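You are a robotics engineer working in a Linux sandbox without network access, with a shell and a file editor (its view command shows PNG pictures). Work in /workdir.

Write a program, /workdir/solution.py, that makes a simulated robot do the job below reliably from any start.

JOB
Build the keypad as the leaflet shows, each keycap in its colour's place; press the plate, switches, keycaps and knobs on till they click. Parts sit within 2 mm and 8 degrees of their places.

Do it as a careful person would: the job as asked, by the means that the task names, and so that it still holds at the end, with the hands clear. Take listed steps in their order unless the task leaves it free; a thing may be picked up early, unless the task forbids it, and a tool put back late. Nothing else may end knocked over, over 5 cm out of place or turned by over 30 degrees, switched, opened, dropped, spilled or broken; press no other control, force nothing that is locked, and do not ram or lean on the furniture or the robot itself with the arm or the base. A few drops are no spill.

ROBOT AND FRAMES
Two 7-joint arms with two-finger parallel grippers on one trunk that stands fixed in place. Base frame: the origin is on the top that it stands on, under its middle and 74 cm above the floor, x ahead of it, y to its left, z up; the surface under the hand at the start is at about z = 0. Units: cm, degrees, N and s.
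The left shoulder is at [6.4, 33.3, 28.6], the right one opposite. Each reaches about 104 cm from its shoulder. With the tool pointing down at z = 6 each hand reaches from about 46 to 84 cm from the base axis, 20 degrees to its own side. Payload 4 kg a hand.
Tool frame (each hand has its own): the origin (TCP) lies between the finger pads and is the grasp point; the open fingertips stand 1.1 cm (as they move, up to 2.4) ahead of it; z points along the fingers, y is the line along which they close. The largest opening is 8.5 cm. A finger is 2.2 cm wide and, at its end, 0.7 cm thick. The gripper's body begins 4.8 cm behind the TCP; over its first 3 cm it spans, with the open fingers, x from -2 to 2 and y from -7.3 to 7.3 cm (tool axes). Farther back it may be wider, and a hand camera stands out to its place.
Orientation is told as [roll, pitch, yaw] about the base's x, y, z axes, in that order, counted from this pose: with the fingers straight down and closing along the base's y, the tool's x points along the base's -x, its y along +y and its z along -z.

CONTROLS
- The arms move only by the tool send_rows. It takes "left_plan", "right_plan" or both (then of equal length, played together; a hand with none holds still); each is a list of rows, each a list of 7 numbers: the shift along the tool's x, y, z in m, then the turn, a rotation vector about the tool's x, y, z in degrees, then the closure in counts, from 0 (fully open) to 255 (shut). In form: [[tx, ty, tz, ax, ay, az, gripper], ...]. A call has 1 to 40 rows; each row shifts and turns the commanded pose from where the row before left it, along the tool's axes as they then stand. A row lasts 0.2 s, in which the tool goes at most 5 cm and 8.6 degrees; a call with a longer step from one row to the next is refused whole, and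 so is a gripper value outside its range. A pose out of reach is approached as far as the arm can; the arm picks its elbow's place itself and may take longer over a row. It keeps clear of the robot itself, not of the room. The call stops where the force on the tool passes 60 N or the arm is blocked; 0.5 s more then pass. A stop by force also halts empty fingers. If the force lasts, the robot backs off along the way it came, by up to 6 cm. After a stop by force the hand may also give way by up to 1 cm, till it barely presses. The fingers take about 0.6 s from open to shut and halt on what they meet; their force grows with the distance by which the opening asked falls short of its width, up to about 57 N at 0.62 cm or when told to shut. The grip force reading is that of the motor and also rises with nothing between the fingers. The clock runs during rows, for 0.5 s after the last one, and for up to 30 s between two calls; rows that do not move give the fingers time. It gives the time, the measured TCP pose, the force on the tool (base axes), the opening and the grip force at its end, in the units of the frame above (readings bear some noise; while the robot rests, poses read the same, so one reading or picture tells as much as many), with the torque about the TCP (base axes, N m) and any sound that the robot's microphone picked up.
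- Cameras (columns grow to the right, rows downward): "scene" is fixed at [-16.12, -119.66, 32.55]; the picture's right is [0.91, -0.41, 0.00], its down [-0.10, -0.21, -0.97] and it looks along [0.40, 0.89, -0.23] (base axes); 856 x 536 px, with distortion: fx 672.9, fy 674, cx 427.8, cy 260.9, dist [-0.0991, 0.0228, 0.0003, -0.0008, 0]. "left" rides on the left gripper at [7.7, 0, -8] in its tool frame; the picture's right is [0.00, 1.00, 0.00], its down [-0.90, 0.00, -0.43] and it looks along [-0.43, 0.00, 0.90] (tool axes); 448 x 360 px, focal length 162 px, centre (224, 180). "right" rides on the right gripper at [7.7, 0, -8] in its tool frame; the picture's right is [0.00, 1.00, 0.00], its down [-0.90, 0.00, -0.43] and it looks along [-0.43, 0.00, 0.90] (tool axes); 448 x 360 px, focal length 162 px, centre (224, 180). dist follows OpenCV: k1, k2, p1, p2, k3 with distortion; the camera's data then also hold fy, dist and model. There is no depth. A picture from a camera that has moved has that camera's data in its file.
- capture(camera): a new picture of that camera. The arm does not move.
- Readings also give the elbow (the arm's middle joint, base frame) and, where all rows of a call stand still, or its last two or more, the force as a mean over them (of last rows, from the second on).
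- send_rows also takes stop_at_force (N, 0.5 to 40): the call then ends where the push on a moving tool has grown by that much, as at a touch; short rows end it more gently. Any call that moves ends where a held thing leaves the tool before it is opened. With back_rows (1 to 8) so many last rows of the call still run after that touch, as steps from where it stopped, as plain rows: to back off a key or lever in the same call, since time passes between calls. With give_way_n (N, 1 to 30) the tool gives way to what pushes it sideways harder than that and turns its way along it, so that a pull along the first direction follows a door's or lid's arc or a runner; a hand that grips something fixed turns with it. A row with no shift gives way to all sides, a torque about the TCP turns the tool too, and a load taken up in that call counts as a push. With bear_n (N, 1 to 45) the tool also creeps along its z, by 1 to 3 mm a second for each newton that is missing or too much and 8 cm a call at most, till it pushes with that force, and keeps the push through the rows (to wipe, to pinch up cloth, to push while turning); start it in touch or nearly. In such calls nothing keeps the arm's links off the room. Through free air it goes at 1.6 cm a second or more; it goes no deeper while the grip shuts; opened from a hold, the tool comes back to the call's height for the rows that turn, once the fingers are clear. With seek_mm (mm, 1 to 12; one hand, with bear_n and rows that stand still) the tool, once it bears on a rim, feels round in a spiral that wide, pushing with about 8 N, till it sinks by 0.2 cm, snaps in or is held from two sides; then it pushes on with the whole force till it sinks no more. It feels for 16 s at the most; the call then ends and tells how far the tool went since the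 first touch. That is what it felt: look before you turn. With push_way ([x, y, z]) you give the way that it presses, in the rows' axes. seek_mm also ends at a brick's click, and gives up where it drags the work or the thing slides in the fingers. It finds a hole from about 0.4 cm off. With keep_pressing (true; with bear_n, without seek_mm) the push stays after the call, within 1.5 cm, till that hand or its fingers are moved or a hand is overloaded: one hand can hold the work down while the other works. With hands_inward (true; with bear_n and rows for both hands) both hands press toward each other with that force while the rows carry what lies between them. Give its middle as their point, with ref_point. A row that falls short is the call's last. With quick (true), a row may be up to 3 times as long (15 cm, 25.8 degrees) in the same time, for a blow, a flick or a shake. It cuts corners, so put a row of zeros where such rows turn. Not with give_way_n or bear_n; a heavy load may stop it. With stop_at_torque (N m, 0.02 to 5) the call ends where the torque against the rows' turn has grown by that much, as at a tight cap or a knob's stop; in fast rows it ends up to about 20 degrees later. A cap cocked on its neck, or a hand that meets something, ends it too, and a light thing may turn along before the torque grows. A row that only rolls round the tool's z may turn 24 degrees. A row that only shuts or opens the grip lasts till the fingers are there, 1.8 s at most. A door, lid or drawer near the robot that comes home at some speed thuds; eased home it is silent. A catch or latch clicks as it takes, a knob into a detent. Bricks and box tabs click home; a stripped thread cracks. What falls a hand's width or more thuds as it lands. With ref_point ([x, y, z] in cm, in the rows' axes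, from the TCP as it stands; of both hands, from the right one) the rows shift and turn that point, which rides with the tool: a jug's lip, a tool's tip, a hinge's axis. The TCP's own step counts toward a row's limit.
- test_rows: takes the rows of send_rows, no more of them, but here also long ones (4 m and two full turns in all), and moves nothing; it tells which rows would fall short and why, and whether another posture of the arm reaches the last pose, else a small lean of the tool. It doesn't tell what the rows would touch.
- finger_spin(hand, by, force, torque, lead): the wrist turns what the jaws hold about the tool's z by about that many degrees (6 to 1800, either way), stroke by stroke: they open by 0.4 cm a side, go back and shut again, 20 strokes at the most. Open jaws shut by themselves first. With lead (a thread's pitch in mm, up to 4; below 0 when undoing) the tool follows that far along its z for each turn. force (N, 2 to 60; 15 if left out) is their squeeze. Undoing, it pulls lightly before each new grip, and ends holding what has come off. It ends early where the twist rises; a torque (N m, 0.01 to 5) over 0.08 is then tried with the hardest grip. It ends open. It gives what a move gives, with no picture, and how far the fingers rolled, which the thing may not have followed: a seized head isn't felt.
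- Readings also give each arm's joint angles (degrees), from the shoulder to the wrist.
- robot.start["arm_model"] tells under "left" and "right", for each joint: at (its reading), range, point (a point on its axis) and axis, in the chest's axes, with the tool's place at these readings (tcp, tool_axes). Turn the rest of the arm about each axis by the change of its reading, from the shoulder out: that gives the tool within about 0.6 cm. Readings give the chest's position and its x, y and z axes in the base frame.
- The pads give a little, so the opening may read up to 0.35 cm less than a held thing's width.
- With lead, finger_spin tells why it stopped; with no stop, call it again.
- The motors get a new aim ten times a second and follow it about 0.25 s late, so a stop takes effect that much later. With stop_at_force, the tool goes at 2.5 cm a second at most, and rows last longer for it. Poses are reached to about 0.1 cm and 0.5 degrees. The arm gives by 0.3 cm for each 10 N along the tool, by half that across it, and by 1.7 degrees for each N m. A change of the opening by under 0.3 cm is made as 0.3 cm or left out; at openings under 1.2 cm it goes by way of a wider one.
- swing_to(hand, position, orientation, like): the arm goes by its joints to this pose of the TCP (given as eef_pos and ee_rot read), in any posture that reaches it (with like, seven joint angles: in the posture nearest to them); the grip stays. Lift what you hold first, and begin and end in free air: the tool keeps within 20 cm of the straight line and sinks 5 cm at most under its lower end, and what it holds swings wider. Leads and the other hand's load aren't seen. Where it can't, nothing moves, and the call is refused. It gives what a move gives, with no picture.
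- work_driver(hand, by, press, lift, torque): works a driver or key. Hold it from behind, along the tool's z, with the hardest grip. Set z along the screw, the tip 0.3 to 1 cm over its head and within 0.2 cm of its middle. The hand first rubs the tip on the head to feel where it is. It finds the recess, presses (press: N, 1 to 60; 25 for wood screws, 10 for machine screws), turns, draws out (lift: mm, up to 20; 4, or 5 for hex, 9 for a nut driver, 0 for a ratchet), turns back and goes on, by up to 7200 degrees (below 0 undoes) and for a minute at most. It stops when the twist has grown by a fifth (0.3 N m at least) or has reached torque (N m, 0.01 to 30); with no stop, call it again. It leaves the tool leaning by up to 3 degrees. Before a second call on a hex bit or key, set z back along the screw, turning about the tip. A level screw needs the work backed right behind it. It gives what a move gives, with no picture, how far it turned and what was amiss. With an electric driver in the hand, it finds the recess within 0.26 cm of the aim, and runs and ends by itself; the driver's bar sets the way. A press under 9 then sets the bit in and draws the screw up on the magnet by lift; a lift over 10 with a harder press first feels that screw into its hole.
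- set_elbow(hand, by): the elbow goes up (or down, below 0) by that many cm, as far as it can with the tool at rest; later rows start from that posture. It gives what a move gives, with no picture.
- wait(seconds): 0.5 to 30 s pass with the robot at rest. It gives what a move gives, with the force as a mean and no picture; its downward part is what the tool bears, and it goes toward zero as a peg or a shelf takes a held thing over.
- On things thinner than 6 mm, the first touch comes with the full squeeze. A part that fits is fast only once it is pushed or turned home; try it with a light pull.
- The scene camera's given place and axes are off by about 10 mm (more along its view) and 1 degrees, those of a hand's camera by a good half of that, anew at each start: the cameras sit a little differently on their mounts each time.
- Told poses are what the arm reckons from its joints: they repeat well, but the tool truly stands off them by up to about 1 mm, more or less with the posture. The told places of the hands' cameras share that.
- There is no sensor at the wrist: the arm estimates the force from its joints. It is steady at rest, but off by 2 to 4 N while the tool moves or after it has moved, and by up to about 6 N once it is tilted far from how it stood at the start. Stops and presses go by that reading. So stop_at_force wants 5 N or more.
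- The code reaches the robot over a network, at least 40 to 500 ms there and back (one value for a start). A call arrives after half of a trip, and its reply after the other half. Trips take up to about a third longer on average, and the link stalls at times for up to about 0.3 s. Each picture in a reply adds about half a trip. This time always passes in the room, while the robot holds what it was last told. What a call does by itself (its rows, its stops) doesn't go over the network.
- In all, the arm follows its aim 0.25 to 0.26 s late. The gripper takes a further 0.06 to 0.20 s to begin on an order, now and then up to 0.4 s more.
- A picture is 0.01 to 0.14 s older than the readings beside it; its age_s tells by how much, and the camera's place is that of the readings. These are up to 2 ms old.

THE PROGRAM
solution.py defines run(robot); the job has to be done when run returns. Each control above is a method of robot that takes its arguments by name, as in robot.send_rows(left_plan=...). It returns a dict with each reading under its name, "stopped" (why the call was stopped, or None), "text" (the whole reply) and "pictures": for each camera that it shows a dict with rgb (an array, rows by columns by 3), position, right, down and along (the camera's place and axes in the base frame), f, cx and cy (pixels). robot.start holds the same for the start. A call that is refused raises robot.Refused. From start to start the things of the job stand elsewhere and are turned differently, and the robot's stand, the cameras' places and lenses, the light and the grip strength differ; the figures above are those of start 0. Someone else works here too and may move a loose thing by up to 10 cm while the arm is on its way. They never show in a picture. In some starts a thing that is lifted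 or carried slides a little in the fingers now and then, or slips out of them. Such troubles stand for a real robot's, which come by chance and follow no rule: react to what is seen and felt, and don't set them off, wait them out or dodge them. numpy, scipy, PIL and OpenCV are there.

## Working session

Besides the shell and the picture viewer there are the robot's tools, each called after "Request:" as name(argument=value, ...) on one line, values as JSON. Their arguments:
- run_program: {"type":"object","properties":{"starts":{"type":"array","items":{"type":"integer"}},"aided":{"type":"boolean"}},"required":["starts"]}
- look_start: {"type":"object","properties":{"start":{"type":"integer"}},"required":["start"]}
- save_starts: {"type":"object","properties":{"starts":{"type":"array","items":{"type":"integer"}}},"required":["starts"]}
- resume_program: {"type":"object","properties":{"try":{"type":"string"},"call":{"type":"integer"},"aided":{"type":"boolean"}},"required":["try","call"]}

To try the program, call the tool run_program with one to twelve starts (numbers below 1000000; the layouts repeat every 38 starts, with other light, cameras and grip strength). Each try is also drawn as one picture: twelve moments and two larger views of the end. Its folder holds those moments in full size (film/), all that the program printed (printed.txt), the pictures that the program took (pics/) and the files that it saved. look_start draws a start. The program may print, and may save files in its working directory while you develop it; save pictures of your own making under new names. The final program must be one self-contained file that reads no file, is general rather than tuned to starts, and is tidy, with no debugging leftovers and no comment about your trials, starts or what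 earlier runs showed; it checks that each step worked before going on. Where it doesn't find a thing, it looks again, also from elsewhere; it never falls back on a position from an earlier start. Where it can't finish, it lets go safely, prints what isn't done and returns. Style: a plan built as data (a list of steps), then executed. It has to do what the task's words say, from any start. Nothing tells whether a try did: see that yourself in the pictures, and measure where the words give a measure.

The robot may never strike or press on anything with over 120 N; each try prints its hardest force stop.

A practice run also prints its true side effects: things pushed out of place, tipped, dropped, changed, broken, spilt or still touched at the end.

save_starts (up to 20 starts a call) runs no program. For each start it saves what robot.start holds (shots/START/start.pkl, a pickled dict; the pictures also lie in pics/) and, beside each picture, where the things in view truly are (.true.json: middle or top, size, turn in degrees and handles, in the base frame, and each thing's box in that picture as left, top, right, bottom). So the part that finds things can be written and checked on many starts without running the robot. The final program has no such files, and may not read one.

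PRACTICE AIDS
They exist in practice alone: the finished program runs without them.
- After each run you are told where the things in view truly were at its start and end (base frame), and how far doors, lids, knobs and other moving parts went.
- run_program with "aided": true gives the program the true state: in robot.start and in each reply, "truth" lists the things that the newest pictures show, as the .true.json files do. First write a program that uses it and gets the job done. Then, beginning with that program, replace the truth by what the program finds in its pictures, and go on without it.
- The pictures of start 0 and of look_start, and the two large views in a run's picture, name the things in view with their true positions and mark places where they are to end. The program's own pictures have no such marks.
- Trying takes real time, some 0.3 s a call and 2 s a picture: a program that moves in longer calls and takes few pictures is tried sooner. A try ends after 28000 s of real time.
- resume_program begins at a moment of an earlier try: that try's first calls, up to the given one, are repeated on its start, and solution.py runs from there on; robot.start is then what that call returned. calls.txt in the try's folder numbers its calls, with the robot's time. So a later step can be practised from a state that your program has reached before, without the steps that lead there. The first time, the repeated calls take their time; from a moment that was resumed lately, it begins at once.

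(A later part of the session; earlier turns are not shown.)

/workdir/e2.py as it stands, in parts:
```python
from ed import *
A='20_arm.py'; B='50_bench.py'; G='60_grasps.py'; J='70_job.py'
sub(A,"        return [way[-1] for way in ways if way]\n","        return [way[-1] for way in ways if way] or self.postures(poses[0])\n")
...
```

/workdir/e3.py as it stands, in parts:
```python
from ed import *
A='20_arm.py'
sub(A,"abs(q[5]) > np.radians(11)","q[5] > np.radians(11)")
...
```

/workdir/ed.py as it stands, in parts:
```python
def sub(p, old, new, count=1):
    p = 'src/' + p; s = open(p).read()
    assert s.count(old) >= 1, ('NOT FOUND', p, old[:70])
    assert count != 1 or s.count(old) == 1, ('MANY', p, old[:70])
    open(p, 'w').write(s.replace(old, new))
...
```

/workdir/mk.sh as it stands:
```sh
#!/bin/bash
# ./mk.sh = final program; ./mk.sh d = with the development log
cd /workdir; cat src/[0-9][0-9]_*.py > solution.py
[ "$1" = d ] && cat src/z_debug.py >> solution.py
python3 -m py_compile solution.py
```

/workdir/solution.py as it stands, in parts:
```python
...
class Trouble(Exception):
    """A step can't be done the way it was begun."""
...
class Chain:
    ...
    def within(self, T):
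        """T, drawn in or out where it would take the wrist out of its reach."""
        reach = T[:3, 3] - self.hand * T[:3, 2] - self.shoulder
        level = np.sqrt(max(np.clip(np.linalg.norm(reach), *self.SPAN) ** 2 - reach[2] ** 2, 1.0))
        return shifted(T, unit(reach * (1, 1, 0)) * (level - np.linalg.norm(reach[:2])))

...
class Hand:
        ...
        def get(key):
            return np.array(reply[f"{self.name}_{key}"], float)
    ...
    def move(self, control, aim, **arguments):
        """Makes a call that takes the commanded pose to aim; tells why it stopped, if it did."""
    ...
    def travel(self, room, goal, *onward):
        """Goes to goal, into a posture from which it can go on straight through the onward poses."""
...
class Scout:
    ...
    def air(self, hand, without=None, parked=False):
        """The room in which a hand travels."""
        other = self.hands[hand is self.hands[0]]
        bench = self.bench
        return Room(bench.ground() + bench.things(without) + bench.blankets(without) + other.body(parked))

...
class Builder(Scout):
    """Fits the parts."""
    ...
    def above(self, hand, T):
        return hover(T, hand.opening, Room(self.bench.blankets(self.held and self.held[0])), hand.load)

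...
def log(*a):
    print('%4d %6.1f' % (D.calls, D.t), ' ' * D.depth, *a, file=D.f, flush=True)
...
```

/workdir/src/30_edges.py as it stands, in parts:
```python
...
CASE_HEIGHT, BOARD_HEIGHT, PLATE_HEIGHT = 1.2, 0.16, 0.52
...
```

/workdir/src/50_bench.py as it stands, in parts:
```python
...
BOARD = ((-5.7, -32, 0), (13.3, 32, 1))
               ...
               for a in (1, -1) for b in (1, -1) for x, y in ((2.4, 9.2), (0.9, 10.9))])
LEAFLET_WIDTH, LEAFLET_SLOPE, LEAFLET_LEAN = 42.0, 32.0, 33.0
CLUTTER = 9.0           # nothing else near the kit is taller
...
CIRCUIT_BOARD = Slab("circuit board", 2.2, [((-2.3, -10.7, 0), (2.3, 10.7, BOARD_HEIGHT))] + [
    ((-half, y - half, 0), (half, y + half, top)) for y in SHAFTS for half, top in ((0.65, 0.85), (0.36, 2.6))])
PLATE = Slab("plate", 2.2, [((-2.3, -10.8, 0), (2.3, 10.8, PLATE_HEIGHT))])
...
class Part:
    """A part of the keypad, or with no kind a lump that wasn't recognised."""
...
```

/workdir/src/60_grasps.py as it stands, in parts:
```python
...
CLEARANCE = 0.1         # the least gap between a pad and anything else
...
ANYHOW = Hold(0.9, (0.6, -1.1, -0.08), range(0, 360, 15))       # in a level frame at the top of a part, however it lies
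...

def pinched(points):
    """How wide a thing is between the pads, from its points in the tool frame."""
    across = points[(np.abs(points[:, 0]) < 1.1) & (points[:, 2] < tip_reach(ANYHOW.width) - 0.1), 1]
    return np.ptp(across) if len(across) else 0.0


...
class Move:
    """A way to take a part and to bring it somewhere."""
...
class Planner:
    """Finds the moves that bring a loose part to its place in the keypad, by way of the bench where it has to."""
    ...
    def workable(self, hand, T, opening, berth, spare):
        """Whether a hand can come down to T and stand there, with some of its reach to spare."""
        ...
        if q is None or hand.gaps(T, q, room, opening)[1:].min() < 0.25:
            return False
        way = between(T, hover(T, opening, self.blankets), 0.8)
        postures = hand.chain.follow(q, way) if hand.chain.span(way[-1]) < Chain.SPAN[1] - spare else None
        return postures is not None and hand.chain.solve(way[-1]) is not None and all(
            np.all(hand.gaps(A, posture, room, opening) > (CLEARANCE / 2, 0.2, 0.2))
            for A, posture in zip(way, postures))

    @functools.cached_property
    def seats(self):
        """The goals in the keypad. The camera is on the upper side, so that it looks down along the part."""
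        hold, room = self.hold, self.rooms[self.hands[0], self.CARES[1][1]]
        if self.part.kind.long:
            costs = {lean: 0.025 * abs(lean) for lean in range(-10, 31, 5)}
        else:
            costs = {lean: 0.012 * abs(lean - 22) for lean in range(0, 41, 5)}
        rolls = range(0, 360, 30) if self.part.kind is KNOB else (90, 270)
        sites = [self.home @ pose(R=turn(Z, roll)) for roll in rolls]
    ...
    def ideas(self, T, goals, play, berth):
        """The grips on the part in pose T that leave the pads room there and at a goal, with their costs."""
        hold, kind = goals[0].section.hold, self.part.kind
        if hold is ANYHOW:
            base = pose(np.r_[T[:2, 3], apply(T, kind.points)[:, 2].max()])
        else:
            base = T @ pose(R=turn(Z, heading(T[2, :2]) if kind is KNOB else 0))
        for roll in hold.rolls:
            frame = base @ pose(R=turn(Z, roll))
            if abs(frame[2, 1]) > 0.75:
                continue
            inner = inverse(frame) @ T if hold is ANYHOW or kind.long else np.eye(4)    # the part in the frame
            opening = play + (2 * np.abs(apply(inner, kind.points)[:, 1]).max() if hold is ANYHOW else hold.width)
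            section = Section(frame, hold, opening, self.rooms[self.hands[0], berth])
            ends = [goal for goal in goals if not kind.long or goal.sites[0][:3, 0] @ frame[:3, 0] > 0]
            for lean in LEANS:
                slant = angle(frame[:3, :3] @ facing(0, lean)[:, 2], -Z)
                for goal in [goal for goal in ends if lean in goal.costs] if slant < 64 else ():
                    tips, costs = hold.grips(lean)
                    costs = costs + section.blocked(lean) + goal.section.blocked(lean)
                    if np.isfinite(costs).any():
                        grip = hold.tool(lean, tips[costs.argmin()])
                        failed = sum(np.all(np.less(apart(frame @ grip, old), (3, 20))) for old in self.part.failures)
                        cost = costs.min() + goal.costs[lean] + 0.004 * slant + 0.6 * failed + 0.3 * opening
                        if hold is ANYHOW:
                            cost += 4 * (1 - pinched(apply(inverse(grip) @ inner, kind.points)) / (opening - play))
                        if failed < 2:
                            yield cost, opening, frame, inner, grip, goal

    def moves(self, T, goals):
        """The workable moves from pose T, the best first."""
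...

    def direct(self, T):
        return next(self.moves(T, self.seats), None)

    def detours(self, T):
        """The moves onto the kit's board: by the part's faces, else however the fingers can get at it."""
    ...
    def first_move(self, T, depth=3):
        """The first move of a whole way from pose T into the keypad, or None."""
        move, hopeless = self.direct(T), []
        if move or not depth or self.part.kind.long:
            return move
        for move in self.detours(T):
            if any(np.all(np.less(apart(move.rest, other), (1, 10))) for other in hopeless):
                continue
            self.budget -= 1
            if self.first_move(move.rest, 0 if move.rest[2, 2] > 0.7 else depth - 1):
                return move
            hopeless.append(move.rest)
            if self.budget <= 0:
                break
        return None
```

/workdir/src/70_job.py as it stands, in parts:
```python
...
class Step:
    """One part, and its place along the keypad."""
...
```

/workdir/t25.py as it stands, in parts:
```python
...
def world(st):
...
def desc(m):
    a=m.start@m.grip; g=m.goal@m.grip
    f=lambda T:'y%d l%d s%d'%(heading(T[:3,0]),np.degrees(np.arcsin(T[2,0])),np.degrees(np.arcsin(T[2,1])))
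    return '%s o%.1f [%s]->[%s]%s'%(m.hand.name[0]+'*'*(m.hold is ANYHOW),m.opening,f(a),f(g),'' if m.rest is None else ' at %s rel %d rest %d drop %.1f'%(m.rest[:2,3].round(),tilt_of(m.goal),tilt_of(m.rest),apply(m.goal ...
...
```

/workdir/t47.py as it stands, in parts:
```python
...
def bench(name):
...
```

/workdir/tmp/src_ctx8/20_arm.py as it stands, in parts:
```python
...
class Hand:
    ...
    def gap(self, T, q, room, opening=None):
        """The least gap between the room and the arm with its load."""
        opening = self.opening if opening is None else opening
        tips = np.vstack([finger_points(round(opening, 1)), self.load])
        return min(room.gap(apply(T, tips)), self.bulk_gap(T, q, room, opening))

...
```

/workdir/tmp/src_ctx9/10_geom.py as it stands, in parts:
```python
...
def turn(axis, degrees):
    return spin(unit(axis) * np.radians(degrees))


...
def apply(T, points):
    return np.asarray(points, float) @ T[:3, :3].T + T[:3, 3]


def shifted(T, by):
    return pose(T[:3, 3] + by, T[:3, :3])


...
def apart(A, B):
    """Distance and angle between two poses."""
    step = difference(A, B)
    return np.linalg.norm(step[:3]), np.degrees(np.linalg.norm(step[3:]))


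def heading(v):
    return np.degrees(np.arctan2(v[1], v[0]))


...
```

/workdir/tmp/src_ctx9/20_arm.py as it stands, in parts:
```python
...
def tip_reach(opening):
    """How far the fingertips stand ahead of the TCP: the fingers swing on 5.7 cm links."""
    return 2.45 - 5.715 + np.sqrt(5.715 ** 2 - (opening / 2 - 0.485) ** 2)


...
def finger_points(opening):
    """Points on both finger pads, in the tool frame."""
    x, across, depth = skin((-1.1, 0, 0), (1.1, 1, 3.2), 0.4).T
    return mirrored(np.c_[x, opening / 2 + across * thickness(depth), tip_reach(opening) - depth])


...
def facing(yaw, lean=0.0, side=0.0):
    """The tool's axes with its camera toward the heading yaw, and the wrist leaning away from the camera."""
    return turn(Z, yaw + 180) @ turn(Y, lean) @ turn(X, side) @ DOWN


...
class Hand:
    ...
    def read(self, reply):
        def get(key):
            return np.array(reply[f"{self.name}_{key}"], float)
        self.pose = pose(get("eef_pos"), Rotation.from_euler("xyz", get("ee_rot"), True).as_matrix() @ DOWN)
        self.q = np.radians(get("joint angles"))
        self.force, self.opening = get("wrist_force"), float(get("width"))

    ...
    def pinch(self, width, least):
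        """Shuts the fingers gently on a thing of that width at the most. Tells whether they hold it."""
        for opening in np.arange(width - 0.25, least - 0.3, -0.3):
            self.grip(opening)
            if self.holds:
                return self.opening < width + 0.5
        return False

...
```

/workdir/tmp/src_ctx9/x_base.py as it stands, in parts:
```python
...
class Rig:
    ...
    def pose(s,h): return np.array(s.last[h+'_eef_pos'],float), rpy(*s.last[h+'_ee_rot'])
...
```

View /workdir/tmp/a.png

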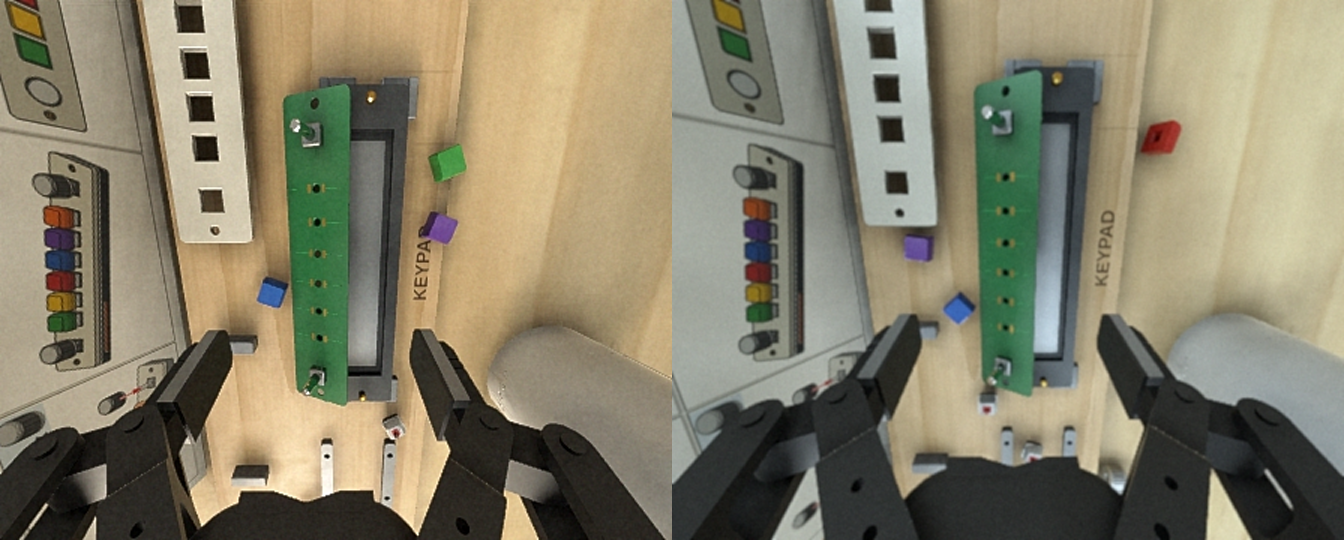

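```bash
cd /workdir && cat > tmp/e.py <<'EOF'
from ed import *
sub('50_bench.py','''LEAFLET_WIDTH, LEAFLET_SLOPE''','''RESTS = ((9.6, 12.6, 2.2), (9.6, -12.6, 2.2))       # of the circuit board and the plate, on the fixtures
LEAFLET_WIDTH, LEAFLET_SLOPE''')
sub('60_grasps.py','''def pinched(points):''','''def handles(kind):
    """Grips for a long part that lies askew, the best first, each with the width that it takes.

    The circuit board is taken by a shaft, the plate from an upper to a lower edge.
    """
    if kind is CIRCUIT_BOARD:
        frames = [(0.5 * abs(np.sin(np.radians(yaw))), 0.65, pose((0, y, 1.05), turn(Z, yaw)))
                  for y in SHAFTS for yaw in range(0, 360, 30)]
    else:
        frames = []
        for y, skew, yaw, bite in itertools.product(range(-4, 5, 2), range(-25, 26, 5), (90, 270), (0.45, 0.3, 0.2)):
            half, _, edge = turn(Y, abs(skew)) @ (2.3, 0, PLATE_HEIGHT / 2)
            frame = pose((0, y, PLATE_HEIGHT / 2), turn(Y, skew)) @ pose(Z * (edge - bite), turn(Z, yaw))
            frames.append((0.1 * abs(y) + 0.03 * abs(skew) - 4 * bite, 2 * half, frame))
    grips = []
    for (cost, width, frame), lean in itertools.product(frames, range(-30, 31, 10)):
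        R = facing(0, lean)
        tool = pose(Z * 1.1 * abs(R[2, 0]) - R[:, 2] * tip_reach(width), R)     # the pads' lower corner in the frame
        grips.append((cost + 0.015 * abs(lean - 5), frame @ tool, width))
    return [(grip, width) for _, grip, width in sorted(grips, key=lambda rated: rated[0])]


def pinched(points):''')
sub('60_grasps.py','''                        failed = sum(np.all(np.less(apart(frame @ grip, old), (3, 20))) for old in self.part.failures)
''','''                        failed = self.failed(frame @ grip)
''')
sub('60_grasps.py','''    @functools.cached_property
    def seats(self):''','''    def failed(self, T):
        """How often a grasp much like T has come to nothing."""
        return sum(np.all(np.less(apart(T, old), (3, 20))) for old in self.part.failures)

    @functools.cached_property
    def seats(self):''')
sub('60_grasps.py','''    def direct(self, T):
        return next(self.moves(T, self.seats), None)

''','''    def salvage(self, T):
        """A move that lays a long part back on a pair of rests, or None."""
        for (play, berth, spare), (grip, width) in itertools.product(self.CARES, handles(self.part.kind)):
            room, fingers = self.rooms[self.hands[0], berth], apply(grip, finger_points(round(width + play, 1)))
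            if room.gap(apply(T, fingers)) < CLEARANCE / 2 or self.failed(T @ grip) > 1:
                continue
            for hand, place in itertools.product(self.hands, RESTS):
                rest = self.bench.kit @ pose(place)
                goal = shifted(rest, Z * max(0.2, BOARD[1][2] + 0.2 - apply(rest, fingers)[:, 2].min()))
                if room.gap(apply(goal, np.vstack([fingers, self.part.kind.points]))) > CLEARANCE and all(
                        self.workable(hand, end @ grip, width + play, berth, spare) for end in (T, goal)):
                    return Move(hand, ANYHOW, width, width + play, T, grip, goal, rest)
        return None

''')
sub('60_grasps.py','''        move, hopeless = self.direct(T), []
        if move or not depth or self.part.kind.long:
            return move
''','''        move, hopeless = next(self.moves(T, self.seats), None), []
        if move or not depth:
            return move
        if self.part.kind.long:
            return self.salvage(T)
''')
sub('20_arm.py','np.arange(width - 0.25, least - 0.3, -0.3)','np.arange(width - 0.25, min(least, width) - 0.3, -0.3)')
EOF
./py -c "exec(open('tmp/e.py').read())"; grep -n "direct(" src/*.py t25.py; sed -n 40,80p t25.py
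cat > t71.py <<'EOF'
import t25
from t25 import *
def lean_on(x,top,side,w):
    # low edge on the board, underside on the keypad's edge; x = distance from that edge to the low edge
    th=np.degrees(np.arctan2(top-1,x)); low=np.array([21.7+side*(2.3+x),0,1.0]); R=turn(Y,side*th)
    return pose(low-R@(side*w,0,0),R)
for st in (0,10,33):
  for kind,top,w in((CIRCUIT_BOARD,2.2,2.2),(PLATE,2.25,2.3)):
    for side in(1,-1):
      for x in (2.1,2.7,3.3,4.0):
        b,hands=world(st); dy=5*(st==33)
        b.loose=[p for p in b.loose if p.long or not(abs(p.place[0]-21.7-side*4)<3.5 and abs(p.place[1]+43-dy)<12)]
        if kind is PLATE: b.loose=[p for p in b.loose if p.kind is not CIRCUIT_BOARD]; b.fitted.append(Part(CIRCUIT_BOARD,None,pose(Z*1.2)))
        p=[p for p in b.loose if p.kind is kind][0]; p.pose=shifted(lean_on(x,top,side,w),Y*(-43+dy))
        t0=time.time(); m=Planner(b,hands,p,b.keypad@Step(kind).home).first_move(p.pose)
        print(st,kind.name[:5],side,x,'tilt %.0f'%p.tilt,m and desc(m)[:60] if m is None or m.rest is None else '%s o%.1f y%.0f %s goal z %.2f y %.0f'%(m.hand.name,m.opening,m.grip[1,3],[round(v) for v in (heading(m.grip[:3,0]),np.degrees(np.arcsin(m.grip[2,0])),np.degrees(np.arcsin(m.grip[2,1])))],m.goal[2,3],m.goal[1,3]),'%.1fs'%(time.time()-t0))
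EOF
./py t71.py
```

```text
t25.py:46:            pl=next((pl for pl in PL if pl.direct(pl.part.pose)),None) or next((pl for pl in PL if pl.first_move(pl.part.pose)),None)
    for kind,y in steps:
        KK[0]=kind
        local=pose((0,y,HOLDS[kind].home)); C=[p for p in b.loose if p.kind is kind]
        if kind is KEYCAP and C: C=[C[rng.integers(len(C))]]
        if C:
            t=time.time(); PL=[Planner(b,hands,p,b.keypad@local) for p in sorted(C,key=lambda p:p.tilt)]
            pl=next((pl for pl in PL if pl.direct(pl.part.pose)),None) or next((pl for pl in PL if pl.first_move(pl.part.pose)),None)
            if pl is None:
                for q in PL:
                    t1=time.time(); sh=q.shove(); o.append('  shove %s %.0fs'%(sh and (sh[0].name,sh[1][:3,3].round(1),sh[1][:3,2].round(2),sh[2].round(1)),time.time()-t1))
                    if sh: q.part.pose=shifted(q.part.pose,.9*sh[2]); q=Planner(b,hands,q.part,b.keypad@local); pl=q if q.first_move(q.part.pose) else None; break
            if pl is None: o.append('  FAIL %s %s'%(kind.name,[(p.place.round(1).tolist(),round(p.tilt)) for p in C])); p=C[0]
            else:
                p=pl.part; line='  %s %s tilt %d y%.0f: '%(kind.name[:6],p.place[:2].round(1),p.tilt,y); n=0
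                while 1:
                    m=Planner(b,hands,p,b.keypad@local).first_move(p.pose)
                    if m is None or n>4: line+='LOST'; break
                    line+=desc(m)+' | '
                    if m.rest is None: break
                    p.pose=m.rest; n+=1
                ntr+=n
                if V or n>1 or 'LOST' in line or '*' in line or time.time()-t>15: o.append(line+'%.0fs'%(time.time()-t))
            b.loose.remove(p)
        b.fitted.append(Part(kind,None,local))
    return '\n'.join(['%d: transfers %d, %.0fs'%(st,ntr,time.time()-t0)]+o)
V=sys.argv[1]=='v'
if __name__=='__main__':
    for r in Pool(2).imap(job,[int(a) for a in sys.argv[2:]] or range(38)): print(r,flush=True)Traceback (most recent call last):
  File "/workdir/t71.py", line 1, in <module>
    import t25
  File "/workdir/t25.py", line 65, in <module>
    V=sys.argv[1]=='v'
      ~~~~~~~~^^^
IndexError: list index out of range
```

```bash
cd /workdir && sed -i 's/pl.direct(pl.part.pose)/pl.first_move(pl.part.pose,0)/' t25.py && ./py t71.py q
```

```text
0 circu 1 2.1 tilt 30 left o1.7 y8 [0, 30, 0] goal z 2.40 y -30 1.5s
0 circu 1 2.7 tilt 24 right o1.7 y8 [0, 0, 0] goal z 2.40 y -30 0.7s
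0 circu 1 3.3 tilt 20 right o1.7 y8 [0, 0, 0] goal z 2.40 y -30 0.6s
0 circu 1 4.0 tilt 17 right o1.7 y8 [0, 0, 0] goal z 2.40 y -30 0.6s
0 circu -1 2.1 tilt 30 right o1.2 y-9 [60, 20, 0] goal z 2.40 y -30 1.2s
0 circu -1 2.7 tilt 24 right o1.2 y-9 [60, 20, 0] goal z 2.40 y -30 1.0s
0 circu -1 3.3 tilt 20 right o1.2 y-9 [60, 20, 0] goal z 2.40 y -30 1.1s
0 circu -1 4.0 tilt 17 right o1.2 y-9 [60, 20, 0] goal z 2.40 y -30 1.2s
0 plate 1 2.1 tilt 31 right o5.6 y0 [90, 0, 15] goal z 2.40 y -56 1.8s
0 plate 1 2.7 tilt 25 right o5.7 y-0 [92, 10, 10] goal z 2.40 y -56 1.1s
0 plate 1 3.3 tilt 21 right o5.7 y0 [90, 0, 5] goal z 2.40 y -56 1.0s
0 plate 1 4.0 tilt 17 right o5.7 y0 [90, 0, 5] goal z 2.40 y -56 0.9s
0 plate -1 2.1 tilt 31 right o5.7 y-1 [84, 29, -10] goal z 2.40 y -56 1.1s
0 plate -1 2.7 tilt 25 right o5.7 y-1 [84, 29, -10] goal z 2.40 y -56 1.0s
0 plate -1 3.3 tilt 21 right o5.6 y-1 [90, 30, 0] goal z 2.40 y -56 1.0s
0 plate -1 4.0 tilt 17 right o5.6 y-1 [90, 30, 0] goal z 2.40 y -56 1.0s
10 circu 1 2.1 tilt 30 right o1.2 y8 [-30, 10, 0] goal z 2.40 y -30 1.1s
10 circu 1 2.7 tilt 24 right o1.2 y8 [0, 0, 0] goal z 2.40 y -30 1.0s
10 circu 1 3.3 tilt 20 right o1.2 y8 [0, 0, 0] goal z 2.40 y -30 1.1s
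10 circu 1 4.0 tilt 17 right o1.2 y8 [0, 0, 0] goal z 2.40 y -30 0.9s
10 circu -1 2.1 tilt 30 right o1.2 y-9 [60, 20, 0] goal z 2.40 y -30 1.2s
10 circu -1 2.7 tilt 24 right o1.2 y-9 [60, 20, 0] goal z 2.40 y -30 1.2s
10 circu -1 3.3 tilt 20 right o1.2 y-9 [60, 20, 0] goal z 2.40 y -30 1.1s
10 circu -1 4.0 tilt 17 right o1.2 y-9 [60, 20, 0] goal z 2.40 y -30 1.1s
10 plate 1 2.1 tilt 31 right o5.6 y0 [90, 0, 15] goal z 2.40 y -56 1.1s
10 plate 1 2.7 tilt 25 right o5.7 y-0 [92, 10, 10] goal z 2.40 y -56 1.0s
10 plate 1 3.3 tilt 21 right o5.7 y2 [90, 0, 5] goal z 2.40 y -56 1.0s
10 plate 1 4.0 tilt 17 right o5.7 y3 [-92, 20, -5] goal z 2.40 y -30 1.0s
10 plate -1 2.1 tilt 31 right o5.7 y-1 [84, 29, -10] goal z 2.40 y -56 1.2s
10 plate -1 2.7 tilt 25 right o5.7 y-1 [84, 29, -10] goal z 2.40 y -56 1.0s
10 plate -1 3.3 tilt 21 right o5.6 y-1 [90, 30, 0] goal z 2.40 y -56 0.9s
10 plate -1 4.0 tilt 17 right o5.6 y-1 [90, 30, 0] goal z 2.40 y -56 0.9s
33 circu 1 2.1 tilt 30 left o1.7 y8 [0, 10, 0] goal z 2.40 y -25 0.6s
33 circu 1 2.7 tilt 24 right o1.7 y8 [0, 0, 0] goal z 2.40 y -25 0.5s
33 circu 1 3.3 tilt 20 right o1.7 y8 [0, 0, 0] goal z 2.40 y -25 0.5s
33 circu 1 4.0 tilt 17 right o1.7 y8 [0, 0, 0] goal z 2.40 y -25 0.5s
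33 circu -1 2.1 tilt 30 right o1.2 y-9 [120, 30, 0] goal z 2.40 y -25 1.1s
33 circu -1 2.7 tilt 24 right o1.2 y-9 [120, 30, 0] goal z 2.40 y -25 1.2s
33 circu -1 3.3 tilt 20 right o1.2 y-9 [120, 30, 0] goal z 2.40 y -25 1.1s
33 circu -1 4.0 tilt 17 right o1.2 y-9 [120, 30, 0] goal z 2.40 y -25 1.0s
33 plate 1 2.1 tilt 31 right o5.6 y-0 [93, 10, 15] goal z 2.40 y -51 1.2s
33 plate 1 2.7 tilt 25 right o5.7 y-0 [92, 10, 10] goal z 2.40 y -51 1.1s
33 plate 1 3.3 tilt 21 right o5.7 y0 [90, 0, 5] goal z 2.40 y -51 1.0s
33 plate 1 4.0 tilt 17 right o5.7 y0 [90, 0, 5] goal z 2.40 y -51 1.0s
33 plate -1 2.1 tilt 31 right o5.2 y-5 [82, 29, -15] goal z 2.40 y -25 2.1s
33 plate -1 2.7 tilt 25 right o5.2 y-5 [87, 30, -5] goal z 2.40 y -25 2.8s
33 plate -1 3.3 tilt 21 right o5.7 y-5 [84, 29, -10] goal z 2.40 y -51 3.0s
33 plate -1 4.0 tilt 17 right o5.2 y-5 [90, 30, 0] goal z 2.40 y -25 2.7s
```

```bash
cd /workdir && cp src/z_fault.py src/z_fault1.py && cat > src/z_fault.py <<'EOF'


# ================= development only: drops on purpose, to practise the recovery
_aim, _steps = Builder.aim_at_seat, leaflet_steps
DROPS = {CIRCUIT_BOARD: 3, PLATE: 3}; Builder.ATTEMPTS = 16
def leaflet_steps(colours): return _steps(colours)[:2]
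def aim(s, part, move, seat):
    if not DROPS.get(part.kind): return _aim(s, part, move, seat)
    DROPS[part.kind] -= 1
    rng = np.random.default_rng(int(abs(s.bench.keypad[0, 3]) * 1e6) + sum(DROPS.values()))
    hand = move.hand; over = s.above(hand, s.bench.keypad @ seat @ move.grip)
    k = rng.uniform()
    off = np.array([rng.uniform(0.5, 6), 0, 0]) if DROPS[part.kind] else np.array([6 + 3.6 * k, (12.6 if part.kind is CIRCUIT_BOARD else -12.6) * k, 0])
    hand.travel(s.air(hand, part), hand.chain.within(shifted(over, off)))
    log('FAULT drop at', off)
    hand.grip(move.width + 0.6)
    raise Trouble('dropped on purpose')
Builder.aim_at_seat = aim
EOF
./mk.sh d; cat src/z_fault.py >> solution.py; python3 -m py_compile solution.py
```

```text
(no output)
```

Request:
run_program(starts=[38,48,39,42,47,50], aided=true)

```text
start 38: the program ran to its end; ended at 550 s after 274 calls; force stops 0; side effects: none; picture: runs/035_start38/film.png
truly, at the start (base frame, cm): keypad circuit board middle [31.3, -30.4, 3.5], turned -90.0 degrees; switch plate middle [31.3, -55.6, 2.5], turned -90.0 degrees; key switch middle [22.6, -8.4, 0.9], turned 20.0 degrees; key switch middle [18.9, -29.4, 1.9], turned -61.0 degrees; key switch middle [33.1, -15.6, 1.9], turned 161.0 degrees; key switch middle [26.3, -18.1, 1.9], turned -70.0 degrees; square keycap middle [16.5, -49.7, 1.6], turned -68.0 degrees; square keycap middle [14.2, -68.0, 0.9], turned 16.0 degrees; square keycap middle [27.2, -66.4, 1.6], turned -36.0 degrees; square keycap middle [28.3, -41.0, 1.6], turned 159.0 degrees; square keycap middle [16.6, -45.6, 1.6], turned 161.0 degrees; square keycap middle [16.7, -73.8, 1.6], turned 13.0 degrees; encoder knob middle [32.2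, -9.3, 0.9], turned 77.0 degrees; encoder knob middle [23.9, -76.8, 1.0], turned -179.0 degrees; badge tin middle [27.0, -3.0, 0.9], turned -100.0 degrees; dice pack middle [19.0, -3.0, 0.9], turned -86.0 degrees
truly, at the end (base frame, cm): keypad circuit board middle [21.7, -43.0, 3.5], turned -90.0 degrees; switch plate middle [26.9, -42.9, 2.1], turned -90.0 degrees; key switch middle [22.6, -8.4, 0.9], turned 20.0 degrees; key switch middle [18.9, -29.4, 1.9], turned -61.0 degrees; key switch middle [33.1, -15.6, 1.9], turned 161.0 degrees; key switch middle [26.3, -18.1, 1.9], turned -70.0 degrees; square keycap middle [16.5, -49.7, 1.6], turned -68.0 degrees; square keycap middle [14.2, -68.0, 0.9], turned 16.0 degrees; square keycap middle [27.2, -66.4, 1.6], turned -36.0 degrees; square keycap middle [28.3, -41.0, 1.6], turned 159.0 degrees; square keycap middle [16.6, -45.6, 1.6], turned 161.0 degrees; square keycap middle [16.7, -73.8, 1.6], turned 13.0 degrees; encoder knob middle [32.2, -9.3, 0.9], turned 77.0 degrees; encoder knob middle [23.9, -76.8, 1.0], turned -179.0 degrees; address label middle [19.8, -85.5, 7.5], turned -90.0 degrees; label feeder middle [24.6, -85.5, 3.8], turned -90.0 degrees
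circuit board: dropped on purpose
circuit board: dropped on purpose
circuit board: dropped on purpose
plate: dropped on purpose
plate: no hand gets at the plate
plate: no hand gets at the plate
plate: no hand gets at the plate
plate: no hand gets at the plate
plate: no hand gets at the plate
plate: no hand gets at the plate
plate: no hand gets at the plate
plate: no hand gets at the plate
plate: no hand gets at the plate
plate: no hand gets at the plate
plate: no hand gets at the plate
plate: no hand gets at the plate
plate: no hand gets at the plate
plate: no hand gets at the plate
plate: no hand gets at the plate
the plate can't be fitted
not done: plate
calls 274 shots 80 sim 550 cpu 135 real 630

start 48: the program ran to its end; ended at 719 s after 317 calls; force stops 0; side effects: none; picture: runs/035_start48/film.png
truly, at the start (base frame, cm): keypad circuit board middle [31.3, -30.4, 3.5], turned -90.0 degrees; switch plate middle [31.3, -55.6, 2.5], turned -90.0 degrees; key switch middle [26.1, -30.4, 1.9], turned -1.0 degrees; key switch middle [22.7, -9.0, 0.7], turned -165.0 degrees; key switch middle [27.8, -22.2, 1.8], turned 10.0 degrees; key switch middle [15.9, -9.8, 0.9], turned -81.0 degrees; key switch middle [22.3, -25.3, 1.9], turned -19.0 degrees; key switch middle [27.0, -15.8, 1.9], turned -16.0 degrees; square keycap middle [17.4, -70.0, 1.6], turned 104.0 degrees; square keycap middle [23.4, -73.5, 1.6], turned -12.0 degrees; square keycap middle [14.3, -50.3, 0.9], turned 75.0 degrees; square keycap middle [28.1, -38.6, 1.6], turned 133.0 degrees; square keycap middle [30.7, -43.2, 1.6], turned 173.0 degrees; square keycap middle [16.9, -62.9, 1.6], turned 73.0 degrees; encoder knob middle [29.2, -72.7, 1.9], turned -15.0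 degrees; address label middle [19.8, -85.5, 7.5], turned -90.0 degrees
truly, at the end (base frame, cm): keypad circuit board middle [21.6, -43.0, 3.5], turned -90.0 degrees; switch plate middle [27.2, -43.9, 1.9], turned -88.0 degrees; key switch middle [24.4, -30.0, 1.7], turned -177.0 degrees; key switch middle [27.8, -22.2, 1.8], turned 10.0 degrees; key switch middle [22.3, -25.3, 1.9], turned -19.0 degrees; key switch middle [27.0, -15.8, 1.9], turned -16.0 degrees; square keycap middle [17.4, -70.0, 1.6], turned 104.0 degrees; square keycap middle [23.4, -73.5, 1.6], turned -12.0 degrees; square keycap middle [14.3, -50.3, 0.9], turned 75.0 degrees; square keycap middle [31.1, -38.5, 1.6], turned -169.0 degrees; square keycap middle [30.7, -43.2, 1.6], turned 173.0 degrees; square keycap middle [16.9, -62.9, 1.6], turned 73.0 degrees; encoder knob middle [14.2, -21.0, 1.0], turned 90.0 degrees; encoder knob middle [29.2, -72.7, 1.9], turned -15.0 degrees; address label middle [19.8, -85.5, 7.5], turned -90.0 degrees; lead plug middle [16.4, 13.6, 0.7], turned -90.0 degrees
circuit board: dropped on purpose
circuit board: dropped on purpose
circuit board: dropped on purpose
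plate: dropped on purpose
plate: dropped on purpose
plate: dropped on purpose
plate: no hand gets at the plate
plate: no hand gets at the plate
plate: no hand gets at the plate
plate: no hand gets at the plate
plate: no hand gets at the plate
plate: no hand gets at the plate
plate: no hand gets at the plate
plate: no hand gets at the plate
plate: no hand gets at the plate
plate: no hand gets at the plate
plate: no hand gets at the plate
plate: no hand gets at the plate
the plate can't be fitted
not done: plate
calls 317 shots 80 sim 718 cpu 131 real 741

start 39: the program ran to its end; ended at 578 s after 319 calls; force stops 0; side effects: none; picture: runs/035_start39/film.png
truly, at the start (base frame, cm): keypad circuit board middle [31.3, -30.4, 3.5], turned -90.0 degrees; switch plate middle [31.3, -55.6, 2.5], turned -90.0 degrees; key switch middle [26.6, -40.0, 1.9], turned 83.0 degrees; key switch middle [14.3, -35.8, 0.7], turned -132.0 degrees; key switch middle [12.0, -48.8, 0.8], turned -80.0 degrees; key switch middle [29.7, -8.9, 0.7], turned 177.0 degrees; key switch middle [16.6, -33.9, 1.9], turned 6.0 degrees; key switch middle [16.4, -9.7, 0.9], turned -60.0 degrees; square keycap middle [27.8, -48.6, 1.6], turned -93.0 degrees; square keycap middle [23.1, -76.9, 0.6], turned -92.0 degrees; square keycap middle [28.7, -70.0, 1.6], turned 139.0 degrees; square keycap middle [35.1, -78.3, 0.6], turned -117.0 degrees; square keycap middle [13.5, -57.0, 0.6], turned -119.0 degrees; square keycap middle [29.7, -76.8, 0.6], turned -80.0 degrees; encoder knob middle [33.1, -9.9, 1.0], turned -1.0 degrees; encoder knob middle [21.0, -73.5, 1.9], turned -176.0 degrees
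truly, at the end (base frame, cm): keypad circuit board middle [21.7, -43.0, 3.5], turned -90.0 degrees; switch plate middle [34.4, -50.5, 1.8], turned -90.0 degrees; key switch middle [32.5, -39.5, 1.8], turned 17.0 degrees; key switch middle [14.3, -35.8, 0.7], turned -132.0 degrees; key switch middle [12.0, -48.8, 0.8], turned -80.0 degrees; key switch middle [29.7, -8.9, 0.7], turned 177.0 degrees; key switch middle [16.6, -33.9, 1.9], turned 6.0 degrees; square keycap middle [27.9, -48.6, 1.6], turned -94.0 degrees; square keycap middle [23.1, -76.9, 0.6], turned -92.0 degrees; square keycap middle [28.7, -70.0, 1.6], turned 139.0 degrees; square keycap middle [35.1, -78.3, 0.6], turned -117.0 degrees; square keycap middle [13.5, -57.0, 0.6], turned -119.0 degrees; square keycap middle [29.7, -76.8, 0.6], turned -80.0 degrees; encoder knob middle [33.1, -9.9, 1.0], turned -1.0 degrees; encoder knob middle [21.0, -73.5, 1.9], turned -176.0 degrees; address label middle [19.8, -85.5, 7.5], turned -90.0 degrees
circuit board: dropped on purpose
circuit board: dropped on purpose
circuit board: dropped on purpose
plate: dropped on purpose
plate: dropped on purpose
plate: it slips out of the fingers
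plate: no hand gets at the plate
plate: no hand gets at the plate
plate: no hand gets at the plate
plate: no hand gets at the plate
plate: no hand gets at the plate
plate: no hand gets at the plate
plate: no hand gets at the plate
plate: no hand gets at the plate
plate: no hand gets at the plate
plate: no hand gets at the plate
plate: no hand gets at the plate
plate: no hand gets at the plate
the plate can't be fitted
not done: plate
calls 319 shots 86 sim 578 cpu 129 real 653

start 42: the program ran to its end; ended at 546 s after 287 calls; force stops 0; side effects: none; picture: runs/035_start42/film.png
truly, at the start (base frame, cm): keypad circuit board middle [31.3, -30.4, 3.5], turned -90.0 degrees; switch plate middle [31.3, -55.6, 2.5], turned -90.0 degrees; key switch middle [21.3, -26.7, 1.9], turned 129.0 degrees; key switch middle [21.1, -8.5, 0.9], turned -163.0 degrees; key switch middle [17.2, -19.9, 1.9], turned -101.0 degrees; key switch middle [30.1, -8.1, 0.9], turned -10.0 degrees; key switch middle [26.4, -40.6, 1.9], turned 125.0 degrees; key switch middle [14.3, -32.8, 0.7], turned 144.0 degrees; square keycap middle [15.2, -47.6, 1.0], turned 1.0 degrees; square keycap middle [27.0, -76.7, 0.6], turned 130.0 degrees; square keycap middle [15.2, -74.9, 1.0], turned -164.0 degrees; square keycap middle [26.4, -51.0, 1.6], turned 151.0 degrees; square keycap middle [26.3, -34.0, 1.6], turned 75.0 degrees; square keycap middle [24.5, -66.5, 1.6], turned -69.0 degrees; encoder knob middle [34.9, -14.1, 1.9], turned -170.0 degrees; encoder knob middle [20.1, -56.7, 1.9], turned 171.0 degrees
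truly, at the end (base frame, cm): keypad circuit board middle [21.7, -43.0, 3.5], turned -90.0 degrees; switch plate middle [21.7, -43.0, 2.6], turned -90.0 degrees; key switch middle [21.3, -26.7, 1.9], turned 129.0 degrees; key switch middle [21.1, -8.5, 0.9], turned -163.0 degrees; key switch middle [17.2, -19.9, 1.9], turned -101.0 degrees; key switch middle [30.1, -8.1, 0.9], turned -10.0 degrees; key switch middle [25.5, -41.7, 1.7], turned 101.0 degrees; key switch middle [14.3, -32.8, 0.7], turned 144.0 degrees; square keycap middle [15.2, -47.6, 1.0], turned 0.0 degrees; square keycap middle [27.0, -76.7, 0.6], turned 130.0 degrees; square keycap middle [15.2, -74.9, 1.0], turned -164.0 degrees; square keycap middle [25.6, -51.2, 1.6], turned 144.0 degrees; square keycap middle [26.3, -34.0, 1.6], turned 75.0 degrees; square keycap middle [24.5, -66.5, 1.6], turned -69.0 degrees; encoder knob middle [34.9, -14.1, 1.9], turned -170.0 degrees; encoder knob middle [20.1, -56.7, 1.9], turned 171.0 degrees
circuit board: dropped on purpose
circuit board: dropped on purpose
circuit board: dropped on purpose
plate: dropped on purpose
plate: dropped on purpose
plate: dropped on purpose
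the keypad is built
calls 287 shots 61 sim 546 cpu 84 real 635

start 47: the program ran to its end; ended at 771 s after 410 calls; force stops 1, the hardest at 60 N; side effects: none; picture: runs/035_start47/film.png
truly, at the start (base frame, cm): keypad circuit board middle [31.3, -30.4, 3.5], turned -90.0 degrees; switch plate middle [31.3, -55.6, 2.5], turned -90.0 degrees; key switch middle [31.6, -15.8, 1.9], turned 93.0 degrees; key switch middle [17.2, -27.1, 1.9], turned 19.0 degrees; key switch middle [29.1, -13.0, 1.9], turned 95.0 degrees; key switch middle [14.6, -21.2, 0.8], turned -99.0 degrees; key switch middle [26.9, -23.7, 1.9], turned -166.0 degrees; key switch middle [17.6, -56.2, 1.9], turned -56.0 degrees; square keycap middle [28.8, -34.8, 1.6], turned 156.0 degrees; square keycap middle [27.2, -69.6, 1.6], turned -106.0 degrees; square keycap middle [16.4, -72.9, 1.6], turned 55.0 degrees; square keycap middle [27.9, -76.8, 0.6], turned -95.0 degrees; square keycap middle [31.9, -40.8, 1.6], turned -139.0 degrees; square keycap middle [30.7, -69.8, 1.6], turned 108.0 degrees; encoder knob middle [21.2, -29.7, 1.9], turned 4.0 degrees; encoder knob middle [16.4, -46.3, 1.9], turned -128.0 degrees
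truly, at the end (base frame, cm): keypad circuit board middle [21.7, -43.0, 3.5], turned -90.0 degrees; switch plate middle [21.7, -43.0, 2.6], turned -90.0 degrees; key switch middle [31.6, -15.8, 1.9], turned 93.0 degrees; key switch middle [17.2, -27.1, 1.9], turned 19.0 degrees; key switch middle [29.1, -13.0, 1.9], turned 95.0 degrees; key switch middle [14.6, -21.2, 0.8], turned -99.0 degrees; key switch middle [26.9, -23.7, 1.9], turned -166.0 degrees; key switch middle [17.6, -56.2, 1.9], turned -56.0 degrees; square keycap middle [28.8, -34.8, 1.6], turned 156.0 degrees; square keycap middle [27.2, -69.6, 1.6], turned -106.0 degrees; square keycap middle [16.4, -72.9, 1.6], turned 55.0 degrees; square keycap middle [27.9, -76.8, 0.6], turned -95.0 degrees; square keycap middle [31.9, -40.8, 1.6], turned -139.0 degrees; square keycap middle [30.7, -69.8, 1.6], turned 108.0 degrees; encoder knob middle [21.2, -29.7, 1.9], turned 4.0 degrees; encoder knob middle [16.4, -46.3, 1.9], turned -128.0 degrees
circuit board: dropped on purpose
circuit board: dropped on purpose
circuit board: dropped on purpose
plate: dropped on purpose
plate: it slips out of the fingers
plate: dropped on purpose
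plate: it slips out of the fingers
plate: it slips out of the fingers
plate: dropped on purpose
the keypad is built
calls 410 shots 85 sim 771 cpu 109 real 862

start 50: the program ran to its end; ended at 686 s after 349 calls; force stops 0; side effects: none; picture: runs/035_start50/film.png
truly, at the start (base frame, cm): keypad circuit board middle [31.3, -30.4, 3.5], turned -90.0 degrees; switch plate middle [31.3, -55.6, 2.5], turned -90.0 degrees; key switch middle [23.1, -15.1, 1.8], turned 98.0 degrees; key switch middle [12.2, -16.5, 0.7], turned -32.0 degrees; key switch middle [15.4, -9.9, 0.9], turned -102.0 degrees; key switch middle [36.0, -17.4, 0.9], turned -85.0 degrees; key switch middle [30.7, -11.2, 1.9], turned 96.0 degrees; key switch middle [21.7, -9.7, 0.9], turned 49.0 degrees; square keycap middle [26.7, -76.8, 0.9], turned 107.0 degrees; square keycap middle [36.1, -72.6, 0.6], turned 85.0 degrees; square keycap middle [31.0, -68.9, 1.6], turned 164.0 degrees; square keycap middle [31.6, -40.6, 1.6], turned -51.0 degrees; square keycap middle [18.0, -69.6, 1.6], turned 78.0 degrees; square keycap middle [17.1, -61.6, 1.6], turned -63.0 degrees; encoder knob middle [36.0, -8.1, 0.9], turned -63.0 degrees; encoder knob middle [24.7, -56.6, 1.9], turned -40.0 degrees
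truly, at the end (base frame, cm): keypad circuit board middle [21.7, -43.0, 3.5], turned -90.0 degrees; switch plate middle [21.7, -43.0, 2.6], turned -90.0 degrees; key switch middle [23.1, -15.1, 1.8], turned 98.0 degrees; key switch middle [12.2, -16.5, 0.7], turned -32.0 degrees; key switch middle [15.4, -9.9, 0.9], turned -102.0 degrees; key switch middle [36.0, -17.4, 0.9], turned -85.0 degrees; key switch middle [30.7, -11.2, 1.9], turned 96.0 degrees; key switch middle [21.7, -9.7, 0.9], turned 49.0 degrees; square keycap middle [26.7, -76.8, 0.9], turned 107.0 degrees; square keycap middle [36.1, -72.6, 0.6], turned 85.0 degrees; square keycap middle [31.0, -68.9, 1.6], turned 164.0 degrees; square keycap middle [31.6, -40.6, 1.6], turned -51.0 degrees; square keycap middle [18.0, -69.6, 1.6], turned 78.0 degrees; square keycap middle [17.1, -61.6, 1.6], turned -63.0 degrees; encoder knob middle [36.0, -8.1, 0.9], turned -63.0 degrees; encoder knob middle [24.7, -56.6, 1.9], turned -40.0 degrees
circuit board: dropped on purpose
circuit board: dropped on purpose
circuit board: dropped on purpose
plate: dropped on purpose
plate: it slips out of the fingers
plate: dropped on purpose
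plate: dropped on purpose
the keypad is built
calls 349 shots 70 sim 685 cpu 98 real 767
```

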